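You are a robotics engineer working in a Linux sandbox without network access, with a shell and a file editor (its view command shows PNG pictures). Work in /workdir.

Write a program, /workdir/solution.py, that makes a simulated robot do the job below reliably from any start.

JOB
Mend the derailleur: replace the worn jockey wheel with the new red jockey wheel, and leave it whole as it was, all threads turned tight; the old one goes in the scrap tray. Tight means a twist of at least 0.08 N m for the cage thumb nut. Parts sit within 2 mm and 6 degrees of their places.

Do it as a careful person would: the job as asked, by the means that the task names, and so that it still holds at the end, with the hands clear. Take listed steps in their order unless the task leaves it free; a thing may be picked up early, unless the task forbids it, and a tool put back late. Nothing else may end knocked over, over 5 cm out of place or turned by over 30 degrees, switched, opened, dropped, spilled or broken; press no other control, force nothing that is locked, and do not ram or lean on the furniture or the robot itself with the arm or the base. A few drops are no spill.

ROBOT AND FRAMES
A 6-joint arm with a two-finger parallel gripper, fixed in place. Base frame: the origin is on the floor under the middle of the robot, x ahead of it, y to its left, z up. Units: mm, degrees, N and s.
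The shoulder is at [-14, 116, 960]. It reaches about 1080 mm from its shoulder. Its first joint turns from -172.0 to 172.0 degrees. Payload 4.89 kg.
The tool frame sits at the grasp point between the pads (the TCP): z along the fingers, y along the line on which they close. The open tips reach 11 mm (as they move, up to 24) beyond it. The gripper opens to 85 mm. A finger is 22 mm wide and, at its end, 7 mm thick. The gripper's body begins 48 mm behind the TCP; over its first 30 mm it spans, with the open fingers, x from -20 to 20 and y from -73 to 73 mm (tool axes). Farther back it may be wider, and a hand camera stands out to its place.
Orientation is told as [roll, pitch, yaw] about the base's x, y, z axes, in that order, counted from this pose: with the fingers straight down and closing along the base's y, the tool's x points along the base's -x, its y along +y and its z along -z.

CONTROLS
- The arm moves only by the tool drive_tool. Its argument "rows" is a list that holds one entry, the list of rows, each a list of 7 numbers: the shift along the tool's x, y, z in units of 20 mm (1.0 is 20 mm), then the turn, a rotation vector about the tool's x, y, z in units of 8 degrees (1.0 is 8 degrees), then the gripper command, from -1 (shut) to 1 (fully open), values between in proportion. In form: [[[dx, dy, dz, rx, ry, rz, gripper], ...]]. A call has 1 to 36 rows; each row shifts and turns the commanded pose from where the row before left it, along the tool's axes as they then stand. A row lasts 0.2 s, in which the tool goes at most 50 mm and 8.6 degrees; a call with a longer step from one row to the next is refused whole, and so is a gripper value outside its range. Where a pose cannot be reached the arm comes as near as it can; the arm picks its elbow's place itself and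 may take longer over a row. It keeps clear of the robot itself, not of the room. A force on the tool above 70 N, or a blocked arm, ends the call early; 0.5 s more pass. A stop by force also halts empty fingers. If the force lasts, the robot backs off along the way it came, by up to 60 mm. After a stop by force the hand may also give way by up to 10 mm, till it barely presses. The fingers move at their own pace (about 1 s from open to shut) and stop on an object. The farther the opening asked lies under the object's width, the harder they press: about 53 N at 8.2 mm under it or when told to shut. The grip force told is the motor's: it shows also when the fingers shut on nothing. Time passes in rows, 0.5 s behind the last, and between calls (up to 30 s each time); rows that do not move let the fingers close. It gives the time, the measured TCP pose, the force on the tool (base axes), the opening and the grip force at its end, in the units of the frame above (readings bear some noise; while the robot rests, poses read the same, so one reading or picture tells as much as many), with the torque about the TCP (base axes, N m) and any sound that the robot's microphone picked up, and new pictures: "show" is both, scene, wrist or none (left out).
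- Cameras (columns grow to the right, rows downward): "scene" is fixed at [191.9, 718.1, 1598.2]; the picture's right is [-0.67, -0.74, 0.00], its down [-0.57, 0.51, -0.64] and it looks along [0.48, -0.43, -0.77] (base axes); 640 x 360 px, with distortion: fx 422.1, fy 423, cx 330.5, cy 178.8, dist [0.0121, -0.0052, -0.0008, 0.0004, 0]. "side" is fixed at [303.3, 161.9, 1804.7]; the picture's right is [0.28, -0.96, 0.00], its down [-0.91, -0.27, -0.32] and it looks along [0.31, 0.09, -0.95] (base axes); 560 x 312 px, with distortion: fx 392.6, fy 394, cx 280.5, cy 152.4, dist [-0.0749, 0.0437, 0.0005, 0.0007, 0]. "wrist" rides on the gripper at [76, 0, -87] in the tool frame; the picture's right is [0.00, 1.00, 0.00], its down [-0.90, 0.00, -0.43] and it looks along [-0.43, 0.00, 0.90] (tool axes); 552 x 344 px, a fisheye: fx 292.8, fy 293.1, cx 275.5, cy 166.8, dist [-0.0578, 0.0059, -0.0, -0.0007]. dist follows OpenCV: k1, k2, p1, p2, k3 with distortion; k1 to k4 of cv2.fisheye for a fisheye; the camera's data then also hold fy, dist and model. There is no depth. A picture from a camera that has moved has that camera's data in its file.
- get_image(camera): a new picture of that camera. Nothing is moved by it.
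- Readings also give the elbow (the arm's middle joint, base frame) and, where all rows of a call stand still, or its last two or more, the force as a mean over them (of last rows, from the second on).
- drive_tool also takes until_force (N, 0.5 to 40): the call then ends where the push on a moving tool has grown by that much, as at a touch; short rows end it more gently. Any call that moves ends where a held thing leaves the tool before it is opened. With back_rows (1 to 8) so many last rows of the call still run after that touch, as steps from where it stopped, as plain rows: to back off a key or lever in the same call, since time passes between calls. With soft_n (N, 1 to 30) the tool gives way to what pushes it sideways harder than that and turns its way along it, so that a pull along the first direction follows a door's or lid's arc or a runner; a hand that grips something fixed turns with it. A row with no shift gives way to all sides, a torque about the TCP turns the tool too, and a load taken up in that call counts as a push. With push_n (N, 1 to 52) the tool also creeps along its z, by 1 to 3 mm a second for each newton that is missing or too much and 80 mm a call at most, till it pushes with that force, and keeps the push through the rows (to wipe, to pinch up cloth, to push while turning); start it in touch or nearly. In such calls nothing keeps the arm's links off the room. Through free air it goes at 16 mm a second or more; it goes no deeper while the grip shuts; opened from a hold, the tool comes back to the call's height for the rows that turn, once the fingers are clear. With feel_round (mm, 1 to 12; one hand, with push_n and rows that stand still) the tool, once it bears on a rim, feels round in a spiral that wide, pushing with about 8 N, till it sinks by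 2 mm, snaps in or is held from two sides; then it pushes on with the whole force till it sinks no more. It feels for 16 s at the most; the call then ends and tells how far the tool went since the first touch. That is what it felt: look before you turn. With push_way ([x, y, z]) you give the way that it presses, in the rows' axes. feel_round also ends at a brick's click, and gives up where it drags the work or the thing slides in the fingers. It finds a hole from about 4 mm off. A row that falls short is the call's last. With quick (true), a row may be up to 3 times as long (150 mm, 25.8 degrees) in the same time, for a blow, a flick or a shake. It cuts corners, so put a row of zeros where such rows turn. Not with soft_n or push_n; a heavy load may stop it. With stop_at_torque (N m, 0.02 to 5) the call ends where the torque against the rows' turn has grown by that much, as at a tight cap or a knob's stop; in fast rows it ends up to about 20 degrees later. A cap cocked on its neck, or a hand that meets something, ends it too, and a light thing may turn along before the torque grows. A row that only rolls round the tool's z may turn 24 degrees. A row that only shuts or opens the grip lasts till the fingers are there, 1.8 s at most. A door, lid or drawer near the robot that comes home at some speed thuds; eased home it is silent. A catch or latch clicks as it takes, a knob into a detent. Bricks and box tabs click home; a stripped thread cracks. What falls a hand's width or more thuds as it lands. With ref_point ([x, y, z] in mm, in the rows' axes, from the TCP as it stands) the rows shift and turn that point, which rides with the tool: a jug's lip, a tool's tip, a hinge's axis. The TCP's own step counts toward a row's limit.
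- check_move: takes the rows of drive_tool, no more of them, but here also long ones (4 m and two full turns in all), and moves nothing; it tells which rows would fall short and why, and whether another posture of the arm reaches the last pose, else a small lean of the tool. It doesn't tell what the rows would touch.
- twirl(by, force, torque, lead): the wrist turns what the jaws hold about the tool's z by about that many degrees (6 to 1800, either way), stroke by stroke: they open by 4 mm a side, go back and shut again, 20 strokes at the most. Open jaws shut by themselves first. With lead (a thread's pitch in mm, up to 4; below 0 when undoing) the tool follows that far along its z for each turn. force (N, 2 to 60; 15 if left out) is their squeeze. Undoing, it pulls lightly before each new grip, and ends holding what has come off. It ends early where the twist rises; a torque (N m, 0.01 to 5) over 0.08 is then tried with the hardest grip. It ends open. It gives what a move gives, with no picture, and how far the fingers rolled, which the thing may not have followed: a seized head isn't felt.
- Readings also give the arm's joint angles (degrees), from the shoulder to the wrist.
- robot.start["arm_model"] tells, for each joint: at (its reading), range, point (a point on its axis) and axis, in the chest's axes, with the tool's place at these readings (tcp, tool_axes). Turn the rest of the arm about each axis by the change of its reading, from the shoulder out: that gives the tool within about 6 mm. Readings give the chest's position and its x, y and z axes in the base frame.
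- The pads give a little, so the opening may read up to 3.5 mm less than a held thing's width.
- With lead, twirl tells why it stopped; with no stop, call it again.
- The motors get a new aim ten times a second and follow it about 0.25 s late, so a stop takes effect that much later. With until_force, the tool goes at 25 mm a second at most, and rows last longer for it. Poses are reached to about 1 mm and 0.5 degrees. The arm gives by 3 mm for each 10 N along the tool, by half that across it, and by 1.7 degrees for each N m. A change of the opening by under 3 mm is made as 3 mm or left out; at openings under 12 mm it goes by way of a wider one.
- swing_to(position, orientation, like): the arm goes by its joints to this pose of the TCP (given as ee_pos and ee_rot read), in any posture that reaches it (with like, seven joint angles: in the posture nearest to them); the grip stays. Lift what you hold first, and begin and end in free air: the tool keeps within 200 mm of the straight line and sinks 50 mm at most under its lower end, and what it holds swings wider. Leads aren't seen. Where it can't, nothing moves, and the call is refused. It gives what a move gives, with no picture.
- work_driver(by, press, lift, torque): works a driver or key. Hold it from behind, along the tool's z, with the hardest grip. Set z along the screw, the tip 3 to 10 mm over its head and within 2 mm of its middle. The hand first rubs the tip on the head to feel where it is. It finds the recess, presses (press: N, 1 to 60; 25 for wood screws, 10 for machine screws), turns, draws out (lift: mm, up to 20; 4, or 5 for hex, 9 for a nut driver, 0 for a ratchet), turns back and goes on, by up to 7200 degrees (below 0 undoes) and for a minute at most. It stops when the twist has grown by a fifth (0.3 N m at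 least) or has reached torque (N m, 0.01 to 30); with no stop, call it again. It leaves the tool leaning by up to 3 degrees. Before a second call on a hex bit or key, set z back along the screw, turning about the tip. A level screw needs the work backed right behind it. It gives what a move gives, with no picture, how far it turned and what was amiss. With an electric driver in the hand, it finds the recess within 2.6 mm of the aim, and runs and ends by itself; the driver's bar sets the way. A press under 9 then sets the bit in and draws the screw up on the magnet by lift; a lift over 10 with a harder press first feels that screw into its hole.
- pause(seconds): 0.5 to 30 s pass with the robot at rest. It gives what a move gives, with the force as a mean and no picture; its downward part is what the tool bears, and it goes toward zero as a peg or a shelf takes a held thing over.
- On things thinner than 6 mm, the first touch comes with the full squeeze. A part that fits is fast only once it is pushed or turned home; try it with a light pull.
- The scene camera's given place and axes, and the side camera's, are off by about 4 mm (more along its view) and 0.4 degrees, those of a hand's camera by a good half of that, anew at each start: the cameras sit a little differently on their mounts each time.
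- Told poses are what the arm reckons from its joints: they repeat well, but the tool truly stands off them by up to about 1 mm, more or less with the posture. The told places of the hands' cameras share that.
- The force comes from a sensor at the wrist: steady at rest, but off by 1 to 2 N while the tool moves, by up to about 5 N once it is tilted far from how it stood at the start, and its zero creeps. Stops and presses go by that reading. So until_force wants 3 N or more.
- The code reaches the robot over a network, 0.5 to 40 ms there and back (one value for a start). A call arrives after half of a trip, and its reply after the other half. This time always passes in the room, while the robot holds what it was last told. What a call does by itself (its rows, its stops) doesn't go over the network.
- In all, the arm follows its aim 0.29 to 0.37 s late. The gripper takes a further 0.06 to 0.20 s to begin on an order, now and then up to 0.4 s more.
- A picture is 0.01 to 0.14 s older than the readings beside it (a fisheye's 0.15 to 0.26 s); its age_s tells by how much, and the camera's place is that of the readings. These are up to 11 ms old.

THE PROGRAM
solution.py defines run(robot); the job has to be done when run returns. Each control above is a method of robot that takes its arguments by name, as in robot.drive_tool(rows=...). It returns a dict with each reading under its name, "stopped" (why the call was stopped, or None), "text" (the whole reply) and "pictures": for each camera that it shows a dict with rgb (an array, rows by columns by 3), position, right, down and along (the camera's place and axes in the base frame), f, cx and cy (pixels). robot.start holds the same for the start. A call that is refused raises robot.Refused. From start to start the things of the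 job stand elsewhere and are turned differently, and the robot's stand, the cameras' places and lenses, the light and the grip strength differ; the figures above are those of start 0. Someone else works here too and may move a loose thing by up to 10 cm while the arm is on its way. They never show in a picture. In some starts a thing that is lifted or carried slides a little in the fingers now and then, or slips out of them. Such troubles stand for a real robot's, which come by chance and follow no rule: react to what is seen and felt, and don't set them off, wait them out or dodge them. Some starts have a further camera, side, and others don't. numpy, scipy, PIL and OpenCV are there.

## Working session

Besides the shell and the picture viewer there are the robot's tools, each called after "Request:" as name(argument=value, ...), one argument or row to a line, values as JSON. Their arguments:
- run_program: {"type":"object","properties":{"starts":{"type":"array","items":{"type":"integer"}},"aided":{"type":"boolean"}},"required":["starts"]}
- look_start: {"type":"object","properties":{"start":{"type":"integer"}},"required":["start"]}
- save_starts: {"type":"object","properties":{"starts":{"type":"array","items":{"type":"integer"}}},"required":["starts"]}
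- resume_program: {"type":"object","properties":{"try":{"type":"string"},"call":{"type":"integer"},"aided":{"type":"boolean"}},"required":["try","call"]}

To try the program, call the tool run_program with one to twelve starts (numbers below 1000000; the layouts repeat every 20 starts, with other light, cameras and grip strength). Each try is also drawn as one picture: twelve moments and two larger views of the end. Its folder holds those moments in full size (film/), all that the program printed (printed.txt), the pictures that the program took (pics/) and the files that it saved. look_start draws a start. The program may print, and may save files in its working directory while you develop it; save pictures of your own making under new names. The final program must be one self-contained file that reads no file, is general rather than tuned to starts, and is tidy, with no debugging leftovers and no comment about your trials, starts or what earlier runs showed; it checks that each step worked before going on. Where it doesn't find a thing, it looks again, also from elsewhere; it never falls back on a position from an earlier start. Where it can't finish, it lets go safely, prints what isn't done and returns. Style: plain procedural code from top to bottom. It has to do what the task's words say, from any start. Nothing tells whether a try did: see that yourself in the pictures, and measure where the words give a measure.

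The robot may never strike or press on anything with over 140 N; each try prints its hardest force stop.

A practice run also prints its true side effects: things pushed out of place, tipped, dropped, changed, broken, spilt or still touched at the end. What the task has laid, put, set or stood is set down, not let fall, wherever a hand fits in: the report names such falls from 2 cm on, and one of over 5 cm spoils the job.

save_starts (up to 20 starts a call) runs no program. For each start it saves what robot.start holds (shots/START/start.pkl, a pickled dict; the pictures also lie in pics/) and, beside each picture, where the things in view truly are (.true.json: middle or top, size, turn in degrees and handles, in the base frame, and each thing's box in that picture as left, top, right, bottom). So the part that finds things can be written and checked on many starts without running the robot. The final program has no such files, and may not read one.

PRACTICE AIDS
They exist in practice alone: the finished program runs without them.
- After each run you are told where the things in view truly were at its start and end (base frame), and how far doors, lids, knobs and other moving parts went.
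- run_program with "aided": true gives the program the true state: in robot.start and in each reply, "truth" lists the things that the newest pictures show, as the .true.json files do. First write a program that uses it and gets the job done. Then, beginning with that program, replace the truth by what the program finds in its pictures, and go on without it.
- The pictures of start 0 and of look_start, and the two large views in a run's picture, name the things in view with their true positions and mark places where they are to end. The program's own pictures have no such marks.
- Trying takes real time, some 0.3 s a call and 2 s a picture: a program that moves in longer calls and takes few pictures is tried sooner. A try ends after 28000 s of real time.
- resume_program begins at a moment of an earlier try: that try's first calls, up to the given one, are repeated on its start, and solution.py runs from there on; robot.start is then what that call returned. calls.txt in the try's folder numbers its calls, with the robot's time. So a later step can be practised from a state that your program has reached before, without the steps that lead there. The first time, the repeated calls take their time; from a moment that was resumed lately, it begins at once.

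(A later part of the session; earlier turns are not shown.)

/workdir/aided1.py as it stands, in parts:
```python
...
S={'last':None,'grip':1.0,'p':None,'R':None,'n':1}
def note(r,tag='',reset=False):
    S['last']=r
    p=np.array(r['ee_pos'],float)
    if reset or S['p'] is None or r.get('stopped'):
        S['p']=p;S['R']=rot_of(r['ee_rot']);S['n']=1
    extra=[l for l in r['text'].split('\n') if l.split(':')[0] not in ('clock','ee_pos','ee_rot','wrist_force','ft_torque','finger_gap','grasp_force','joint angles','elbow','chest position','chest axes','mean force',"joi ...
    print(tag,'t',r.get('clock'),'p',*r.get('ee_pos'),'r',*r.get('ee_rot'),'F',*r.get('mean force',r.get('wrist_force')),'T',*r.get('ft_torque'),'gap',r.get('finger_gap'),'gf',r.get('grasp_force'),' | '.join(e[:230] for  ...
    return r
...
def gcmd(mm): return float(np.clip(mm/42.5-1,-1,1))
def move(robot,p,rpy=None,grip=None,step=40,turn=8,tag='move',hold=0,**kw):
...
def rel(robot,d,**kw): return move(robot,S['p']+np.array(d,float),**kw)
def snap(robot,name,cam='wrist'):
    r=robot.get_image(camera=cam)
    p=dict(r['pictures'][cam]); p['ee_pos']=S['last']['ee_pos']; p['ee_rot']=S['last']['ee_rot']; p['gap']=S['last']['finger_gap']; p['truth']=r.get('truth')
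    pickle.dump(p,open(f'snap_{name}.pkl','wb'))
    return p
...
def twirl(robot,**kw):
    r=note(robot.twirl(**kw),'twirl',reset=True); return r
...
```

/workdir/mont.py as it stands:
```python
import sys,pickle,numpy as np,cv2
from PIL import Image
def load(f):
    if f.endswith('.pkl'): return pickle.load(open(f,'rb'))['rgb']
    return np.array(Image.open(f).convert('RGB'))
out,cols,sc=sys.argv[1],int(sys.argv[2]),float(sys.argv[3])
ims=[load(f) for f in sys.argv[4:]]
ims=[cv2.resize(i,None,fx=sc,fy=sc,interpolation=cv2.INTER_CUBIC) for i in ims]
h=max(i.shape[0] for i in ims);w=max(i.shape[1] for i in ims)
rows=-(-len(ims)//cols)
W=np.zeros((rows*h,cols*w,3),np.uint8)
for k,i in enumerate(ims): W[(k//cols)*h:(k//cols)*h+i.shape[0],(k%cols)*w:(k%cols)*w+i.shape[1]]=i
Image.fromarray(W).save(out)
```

Request:
resume_program(
  try="007_start0",
  call=156,
  aided=true,
)

```text
start 0: the program ran to its end; ended at 1011 s after 53 calls; force stops 0; side effects: none; picture: runs/008_start0/film.png
truly, at the start (base frame, mm): black jockey wheel middle [630.0, 387.0, 810.0], turned -90.0 degrees; red jockey wheel middle [625.0, 550.0, 768.0], turned -90.0 degrees; cage plate middle [630.0, 350.0, 815.0], turned -90.0 degrees; cage thumb nut middle [630.0, 387.0, 824.0], turned -90.0 degrees; cage thumb nut middle [630.0, 313.0, 824.0], turned -90.0 degrees; worn jockey wheel middle [630.0, 313.0, 810.0], turned -90.0 degrees; scrap top [635.0, 125.0, 756.0], turned -90.0 degrees; derailleur board middle [615.0, 350.0, 754.0], turned -90.0 degrees
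truly, at the end (base frame, mm): black jockey wheel middle [630.0, 387.0, 810.0], turned -90.0 degrees; red jockey wheel middle [630.0, 313.0, 810.0], turned -90.0 degrees; cage plate middle [630.0, 350.0, 815.0], turned -90.0 degrees; cage thumb nut middle [630.0, 387.0, 824.0], turned -87.0 degrees; cage thumb nut middle [630.0, 313.0, 824.0], turned -85.0 degrees; worn jockey wheel middle [635.0, 124.0, 760.0], turned -90.0 degrees; scrap top [635.0, 125.0, 756.0], turned -90.0 degrees; derailleur in its jig middle [630.0, 350.0, 790.0], turned -90.0 degrees; derailleur board middle [615.0, 350.0, 754.0], turned -90.0 degrees; scrap tray middle [635.0, 125.0, 766.0], turned -90.0 degrees; carton leaflet middle [939.0, 580.0, 873.0], turned -90.0 degrees
.0 r -0.3 0.4 -0.2 F 0.0 0.1 0.6 T -0.01 0.01 0.01 gap 28.5 gf 0.0 
move t 830.7 p 520.1 386.9 779.6 r -0.2 0.4 -0.2 F 0.0 -0.1 0.8 T 0.02 0.0 0.05 gap 28.5 gf 0.0 
grip t 832.0 p 520.1 386.9 779.6 r -0.2 0.4 -0.2 F -0.09 -0.11 0.83 T 0.03 -0.02 0.05 gap 18.9 gf 23.3 
move t 833.3 p 520.0 386.8 870.0 r -0.2 0.4 -0.2 F 0.0 0.0 0.2 T 0.0 0.01 -0.01 gap 18.9 gf 23.8 
move t 834.6 p 631.8 386.7 869.7 r -0.2 0.4 -0.2 F 0.0 0.5 0.4 T -0.08 -0.03 0.02 gap 18.9 gf 23.2 
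move t 835.9 p 631.6 386.8 858.6 r -0.2 0.3 -0.2 F 0.2 0.1 0.9 T 0.0 0.02 0.02 gap 18.9 gf 23.7 
   TRUTH cage thumb nut [632.0, 386.0, 838.0] -87.0 0
   TRUTH cage thumb nut [630.0, 313.0, 824.0] -85.0 0
move t 837.8 p 631.8 386.8 855.5 r -0.2 0.4 -0.2 F 0.1 0.0 0.9 T 0.01 -0.02 0.04 gap 18.9 gf 24.2 stopped in row 7: the force on the tool changed by as much as was asked; the commanded pose now lies on the row's line, as far along as the tool got
   TRUTH cage thumb nut [632.0, 386.0, 835.0] -87.0 0
   TRUTH cage thumb nut [630.0, 313.0, 824.0] -85.0 0
feel t 842.5 p 629.6 387.7 850.1 r -0.2 0.3 -0.3 F -0.62 -0.34 4.73 T 0.04 -0.07 0.0 gap 18.9 gf 23.1 the tool went since the first touch: [-2.1, 1.1, -5.6] | stopped in row 3: it sank and bears again, or is held from two sides; the commanded pose is now the measured one
   TRUTH cage thumb nut [630.0, 387.0, 829.0] -87.0 0
   TRUTH cage thumb nut [630.0, 313.0, 824.0] -85.0 0
twirl t 908.0 p 629.8 387.3 848.4 r -0.9 -0.3 -130.3 F 0.24 -0.17 0.77 T 0.07 0.01 0.01 gap 28.5 gf 0.0 fingers rolled: 1030.0 | strokes: 7
   TRUTH cage thumb nut [630.0, 387.0, 827.0] -33.0 0
   TRUTH cage thumb nut [630.0, 313.0, 824.0] -85.0 0
twirl t 971.2 p 630.1 387.7 846.2 r -0.5 0.3 -130.3 F -0.04 -0.2 0.57 T 0.02 0.0 0.0 gap 28.5 gf 0.1 fingers rolled: 900.0 | strokes: 6
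   TRUTH cage thumb nut [630.0, 387.0, 825.0] 162.0 0
   TRUTH cage thumb nut [630.0, 313.0, 824.0] -85.0 0
twirl t 1007.1 p 630.4 387.6 845.7 r 0.6 0.4 16.6 F -0.2 -0.34 0.53 T 0.01 -0.02 0.01 gap 27.4 gf 0.0 fingers rolled: 238.0 | strokes: 4 | stopped: the twist at the wrist rose to the torque asked for
   TRUTH cage thumb nut [630.0, 387.0, 824.0] -87.0 0
   TRUTH cage thumb nut [630.0, 313.0, 824.0] -85.0 0
move t 1008.7 p 630.1 387.6 886.3 r 0.6 0.3 16.6 F -0.2 -0.4 0.2 T 0.04 -0.03 0.0 gap 30.0 gf 0.1 
move t 1009.7 p 629.8 387.6 886.1 r 0.2 0.1 8.1 F 0.3 -0.4 0.3 T 0.06 0.03 0.0 gap 30.0 gf 0.0 
move t 1010.8 p 629.6 387.6 886.0 r 0.0 0.0 0.1 F -0.2 -0.1 0.3 T 0.0 -0.04 0.01 gap 30.0 gf 0.1
```

```bash
cd /workdir && D=$(ls -d runs/* | tail -1); echo $D; cat $D/printed.txt | cut -c1-300 | sed 's/stopped in row \([0-9]*\): the force.*/TOUCH \1/' | head -48; tail -2 $D/calls.txt
```

```text
runs/008_start0
 t 612.9 p 630.2 350.1 840.2 r -0.1 -0.1 90.0 F -0.1 -0.1 1.3 T -0.01 -0.06 0.01 gap 15.9 gf 28.7 TOUCH 16
feel t 630.2 p 630.1 350.1 836.8 r -0.2 -0.2 90.1 F -0.39 -0.6 6.31 T 0.05 -0.03 -0.1 gap 15.9 gf 28.5 the tool went since the first touch: [-0.3, -0.1, -3.4]
   TRUTH cage plate [630.0, 351.0, 815.0] -90.0 0
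grip t 631.9 p 630.1 350.1 836.8 r -0.3 -0.2 90.1 F -0.01 -0.48 0.7 T 0.08 0.01 0.01 gap 30.0 gf 0.1 
move t 633.2 p 628.6 349.9 864.3 r -0.3 -0.2 90.1 F -0.2 -0.3 0.3 T 0.04 -0.05 -0.02 gap 30.0 gf 0.1 
   TRUTH cage plate [630.0, 351.0, 815.0] -90.0 0
grip t 634.7 p 628.7 349.9 864.3 r -0.3 -0.2 90.1 F -0.17 -0.26 0.37 T 0.04 -0.04 -0.01 gap 0.0 gf 41.3 
move t 635.8 p 629.8 350.3 844.8 r 0.0 0.1 90.1 F 0.4 -0.1 0.6 T 0.02 0.04 0.03 gap 0.0 gf 41.9 
move t 638.9 p 629.3 350.4 840.8 r 0.1 0.1 90.1 F 0.1 0.0 1.5 T 0.0 -0.02 0.0 gap 0.0 gf 43.0 TOUCH 13
move t 639.8 p 629.9 349.8 880.2 r 0.0 0.1 90.1 F 0.1 0.0 0.1 T -0.01 0.01 -0.01 gap 0.0 gf 41.9 
move t 642.9 p 520.1 311.9 880.1 r 0.1 -0.1 0.1 F 0.0 0.0 0.3 T 0.02 0.01 -0.01 gap 30.0 gf 0.0 
move t 644.2 p 519.7 313.0 789.9 r 0.0 0.0 0.2 F -0.2 -0.5 0.6 T 0.07 -0.04 0.01 gap 30.0 gf 0.1 
move t 645.9 p 520.2 312.3 779.7 r 0.1 0.0 0.3 F 0.1 0.1 0.5 T -0.03 0.0 0.01 gap 30.0 gf 0.0 
grip t 647.8 p 520.2 312.3 779.7 r 0.1 0.0 -0.2 F 0.1 -0.16 0.71 T 0.02 0.0 0.02 gap 18.9 gf 25.4 
move t 649.1 p 520.0 312.7 870.2 r 0.1 0.0 -0.2 F -0.3 -0.2 0.0 T 0.03 -0.04 0.02 gap 18.9 gf 25.4 
move t 650.4 p 630.6 313.0 870.0 r 0.1 0.0 -0.2 F -0.1 -0.2 0.1 T 0.03 -0.02 0.0 gap 18.9 gf 25.5 
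move t 651.7 p 630.2 312.8 858.5 r 0.1 0.0 -0.2 F 0.2 0.0 0.9 T -0.02 0.02 0.0 gap 18.9 gf 25.6 
   TRUTH cage thumb nut [520.0, 386.0, 759.0] -87.0 0
   TRUTH cage thumb nut [630.0, 312.0, 838.0] -91.0 0
move t 654.4 p 630.0 313.7 850.2 r 0.1 0.0 -0.2 F -0.1 0.5 0.9 T 0.01 -0.05 0.0 gap 18.9 gf 25.3 TOUCH 11
   TRUTH cage thumb nut [520.0, 386.0, 759.0] -87.0 0
   TRUTH cage thumb nut [630.0, 313.0, 829.0] -91.0 0
twirl t 719.5 p 629.5 313.6 849.1 r 0.4 -0.2 -129.7 F -0.06 0.1 0.45 T 0.02 -0.02 0.0 gap 28.9 gf 0.1 fingers rolled: 1030.0 | strokes: 7
   TRUTH cage thumb nut [520.0, 386.0, 759.0] -87.0 0
   TRUTH cage thumb nut [630.0, 313.0, 827.0] -40.0 0
twirl t 784.7 p 630.0 313.7 848.3 r 0.2 -0.2 -129.6 F 0.12 0.06 0.58 T -0.01 0.0 0.01 gap 28.9 gf 0.1 fingers rolled: 900.0 | strokes: 6
   TRUTH cage thumb nut [520.0, 386.0, 759.0] -87.0 0
   TRUTH cage thumb nut [630.0, 313.0, 825.0] 140.0 0
twirl t 822.3 p 629.9 313.8 848.3 r -0.4 0.2 28.5 F -0.4 0.05 0.49 T 0.0 -0.08 0.02 gap 28.5 gf 0.1 fingers rolled: 251.0 | strokes: 4 | stopped: the twist at the wrist rose to the torque asked for
   TRUTH cage thumb nut [520.0, 386.0, 759.0] -87.0 0
   TRUTH cage thumb nut [630.0, 313.0, 824.0] -85.0 0
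move t 823.8 p 629.8 313.8 888.5 r -0.4 0.2 28.5 F -0.2 -0.2 0.4 T 0.05 -0.05 0.0 gap 28.5 gf 0.0 
move t 824.9 p 629.9 313.8 888.6 r 0.0 0.5 14.1 F -0.5 0.0 0.2 T 0.0 -0.08 0.02 gap 28.5 gf 0.0 
move t 826.0 p 629.9 313.7 888.5 r -0.2 0.4 -0.3 F -0.1 0.1 0.2 T -0.01 -0.01 -0.01 gap 28.5 gf 0.2 
move t 827.5 p 520.3 387.6 879.9 r -0.3 0.3 -0.2 F 0.3 0.1 0.4 T 0.0 0.02 0.01 gap 28.5 gf 0.0 
move t 828.8 p 520.0 386.7 790.0 r -0.3 0.4 -0.2 F 0.0 0.1 0.6 T -0.01 0.01 0.01 gap 28.5 gf 0.0 
move t 830.7 p 520.1 386.9 779.6 r -0.2 0.4 -0.2 F 0.0 -0.1 0.8 T 0.02 0.0 0.05 gap 28.5 gf 0.0 
grip t 832.0 p 520.1 386.9 779.6 r -0.2 0.4 -0.2 F -0.09 -0.11 0.83 T 0.03 -0.02 0.05 gap 18.9 gf 23.3 
move t 833.3 p 520.0 386.8 870.0 r -0.2 0.4 -0.2 F 0.0 0.0 0.2 T 0.0 0.01 -0.01 gap 18.9 gf 23.8 
move t 834.6 p 631.8 386.7 869.7 r -0.2 0.4 -0.2 F 0.0 0.5 0.4 T -0.08 -0.03 0.02 gap 18.9 gf 23.2 
move t 835.9 p 631.6 386.8 858.6 r -0.2 0.3 -0.2 F 0.2 0.1 0.9 T 0.0 0.02 0.02 gap 18.9 gf 23.7 
   TRUTH cage thumb nut [632.0, 386.0, 838.0] -87.0 0
   TRUTH cage thumb nut [630.0, 313.0, 824.0] -85.0 0
move t 837.8 p 631.8 386.8 855.5 r -0.2 0.4 -0.2 F 0.1 0.0 0.9 T 0.01 -0.02 0.04 gap 18.9 gf 24.2 TOUCH 7
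   TRUTH cage thumb nut [632.0, 386.0, 835.0] -87.0 0
   TRUTH cage thumb nut [630.0, 313.0, 824.0] -85.0 0
feel t 842.5 p 629.6 387.7 850.1 r -0.2 0.3 -0.3 F -0.62 -0.34 4.73 T 0.04 -0.07 0.0 gap 18.9 gf 23.1 the tool went since the first touch: [-2.1, 1.1, -5.6] | stopped in row 3: it sank and bears again, or is held from two sides; the commanded pose is now the measured one
   TRUTH cage thumb nut [630.0, 387.0, 829.0] -87.0 0
208 1010.8 s drive_tool
209 1010.8 s get_image
```

```bash
cd /workdir
cat base.py > solution.py; cat >> solution.py <<'E'
T={}
CNT=[0]
def look(robot,name):
    CNT[0]+=1
    p=snap(robot,f'{CNT[0]:03d}_{name}')
    out=[]
    for t in p['truth'] or []:
        if 'centre' in t and ('wheel' in t['name'] or 'plate' in t['name'] or 'nut' in t['name'] or 'tray' in t['name']):
            T.setdefault(t['name'],t); T[t['name']]=t
            out.append(f"{t['name'].split()[0] if 'cage' not in t['name'] else t['name'].split()[-1]} {t['centre']} {t['yaw']} {t['tilt']}")
    print('  LOOK',CNT[0],name,'; '.join(out))
    return p['truth']
class Lost(Exception): pass
def carry(robot,*a,**k):
    r=move(robot,*a,**k)
    if (r['stopped'] and 'force on the tool changed' not in r['stopped']) or r['grasp_force']<5:
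        print('LOST',r['text']); robot.pause(seconds=2); look(robot,'lost'); rel(robot,[0,0,60],grip=85); look(robot,'lost2'); raise Lost
    return r
def feel(robot,n=6,w=3):
    return note(robot.drive_tool(rows=[[[0,0,0,0,0,0,S['grip']]]*3],push_n=n,feel_round=w),'feel',reset=True)
def near(robot,name,p,tag):
    ts=[t for t in look(robot,tag) if t['name']==name]
    return np.array(min(ts,key=lambda t:np.linalg.norm(np.array(t['centre'])-p))['centre'])
def unyaw(robot):
    move(robot,S['p'],S['last']['ee_rot'][2]/2);move(robot,S['p'],0)
def job(robot):
    note(robot.start)
    C=np.array([t for t in robot.start['truth'] if t['name']=='cage plate'][0]['centre']); C[2]=0
    def P(x,y,z): return C+[x,y,z]
    move(robot,P(-40,0,1060),0,hold=1); look(robot,'survey')
    move(robot,P(0,0,950),0,hold=1); look(robot,'mid')
    move(robot,P(0,0,885),-90,hold=1); look(robot,'cal')
    move(robot,P(20,0,870),0,hold=1); look(robot,'cal')
    move(robot,P(0,0,885),90,hold=1); look(robot,'cal')
    move(robot,P(0,0,860),90,grip=0,hold=3); look(robot,'shut')
    move(robot,P(0,0,835),90,step=1,until_force=3)
    move(robot,P(0,0,880),90,grip=30)
    for y in (-37,37):
        move(robot,P(0,y,880),0,grip=30)
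        move(robot,P(0,y,844.5),0,step=15)
        for i in range(6):
            r=twirl(robot,by=-1800,force=30,lead=-0.8)
            if r['finger_gap']<21: break
        look(robot,'nutoff')
        S['grip']=gcmd(13)
        carry(robot,S['p']+[0,0,12],step=3)
        unyaw(robot); look(robot,'nutheld')
        carry(robot,P(-105,y,S['p'][2]),0)
        carry(robot,P(-105,y,790),0,hold=1); look(robot,'nutheld')
        carry(robot,P(-105,y,772),0,step=1,until_force=3)
        grip(robot,30)
        move(robot,P(-105,y,880),0)
    move(robot,P(0,0,880),90,grip=30,hold=1); look(robot,'plateon')
    move(robot,P(0,0,845),90,step=15)
    move(robot,P(0,0,837),90,step=2,until_force=4)
    grip(robot,10); look(robot,'plateheld')
    carry(robot,P(0,0,862),90,step=3); look(robot,'plateheld')
    carry(robot,P(-98,200,862),90)
    carry(robot,P(-98,200,797),90,hold=1); look(robot,'plateheld')
    carry(robot,P(-98,200,780),90,step=1,until_force=3)
    grip(robot,30)
    move(robot,P(-98,200,880),90)
    move(robot,P(0,-37,875),0,grip=58,hold=1); look(robot,'wornon')
    move(robot,P(0,-37,840),0,step=15)
    move(robot,P(0,-37,827.5),0,step=2,until_force=4)
    grip(robot,40); look(robot,'wornheld')
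    carry(robot,P(0,-37,860),0,step=3); look(robot,'wornheld')
    carry(robot,P(-20,-225,860),0,hold=1); t=near(robot,'scrap tray',P(5,-225,766),'tray')
    carry(robot,[t[0],t[1],860],0)
    carry(robot,[t[0],t[1],790],0)
    carry(robot,[t[0],t[1],765],0,step=1,until_force=3)
    grip(robot,54)
    move(robot,[t[0],t[1],880],0,hold=1); look(robot,'intray')
    move(robot,P(-5,200,880),0,grip=58,hold=1); t=near(robot,'red jockey wheel',P(-5,200,766),'red')
    move(robot,[t[0]+15,t[1],820],0,hold=1); t=near(robot,'red jockey wheel',t,'red')
    move(robot,[t[0],t[1],t[2]+32],0)
    move(robot,[t[0],t[1],t[2]+17.5],0,step=2,until_force=4)
    grip(robot,40); look(robot,'redheld')
    carry(robot,[t[0],t[1],862],0)
    carry(robot,P(0,-37,862),0,hold=1); t=near(robot,'red jockey wheel',t,'redheld')
    d=P(0,-37,0)-t; d[2]=-9
    carry(robot,S['p']+d,0,step=4)
    carry(robot,[*S['p'][:2],824],0,step=1,until_force=4)
    for i in range(2):
        if S['p'][2]>830: feel(robot,6,3 if S['p'][2]>845 else 1.5)
    grip(robot,56)
    move(robot,P(0,-37,875),0,step=15,hold=1); look(robot,'redon')
    move(robot,P(-98,200,880),90,grip=30)
    move(robot,P(-98,225,830),90,hold=1); t=near(robot,'cage plate',P(-98,200,766),'plate')
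    yaw=T['cage plate']['yaw']+180
    move(robot,[t[0],t[1],t[2]+32],yaw)
    move(robot,[t[0],t[1],t[2]+22],yaw,step=2,until_force=3)
    grip(robot,10); look(robot,'plateheld')
    carry(robot,[t[0],t[1],862],90)
    carry(robot,P(0,0,862),90,hold=1); t=near(robot,'cage plate',t,'plateheld')
    d=P(0,0,0)-t; d[2]=-8
    carry(robot,S['p']+d,90,step=4)
    carry(robot,[*S['p'][:2],832],90,step=1,until_force=4)
    for i in range(2):
        if S['p'][2]>838.5: feel(robot,6,3 if S['p'][2]>845 else 1.5)
    grip(robot,30)
    move(robot,P(0,0,880),90,step=15,hold=1); look(robot,'plateon')
    for y in (-37,37):
        move(robot,P(-105,y,880),0,grip=30)
        move(robot,P(-85,y,815),0,hold=1); t=near(robot,'cage thumb nut',P(-105,y,759),'nut')
        move(robot,[t[0],t[1],790],0)
        move(robot,[t[0],t[1],780],0,step=2,until_force=4)
        grip(robot,13); look(robot,'nutheld')
        carry(robot,[t[0],t[1],865],0)
        carry(robot,P(0,y,865),0,hold=1); t=near(robot,'cage thumb nut',P(0,y,845),'nutheld')
        d=P(0,y,0)-t; d[2]=-6
        carry(robot,S['p']+d,0,step=4)
        carry(robot,[*S['p'][:2],843],0,step=1,until_force=4)
        if S['p'][2]>853: feel(robot,5,3)
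        for i in range(5):
            r=twirl(robot,by=1800,force=20,lead=0.8,torque=0.15)
            if 'stopped' in r['text']: break
        S['grip']=gcmd(30)
        rel(robot,[0,0,40],step=10); unyaw(robot); look(robot,'nuton')
def run(robot):
    try: job(robot)
    except Lost: pass
E
cp solution.py aided1.py
```

```text
(no output)
```

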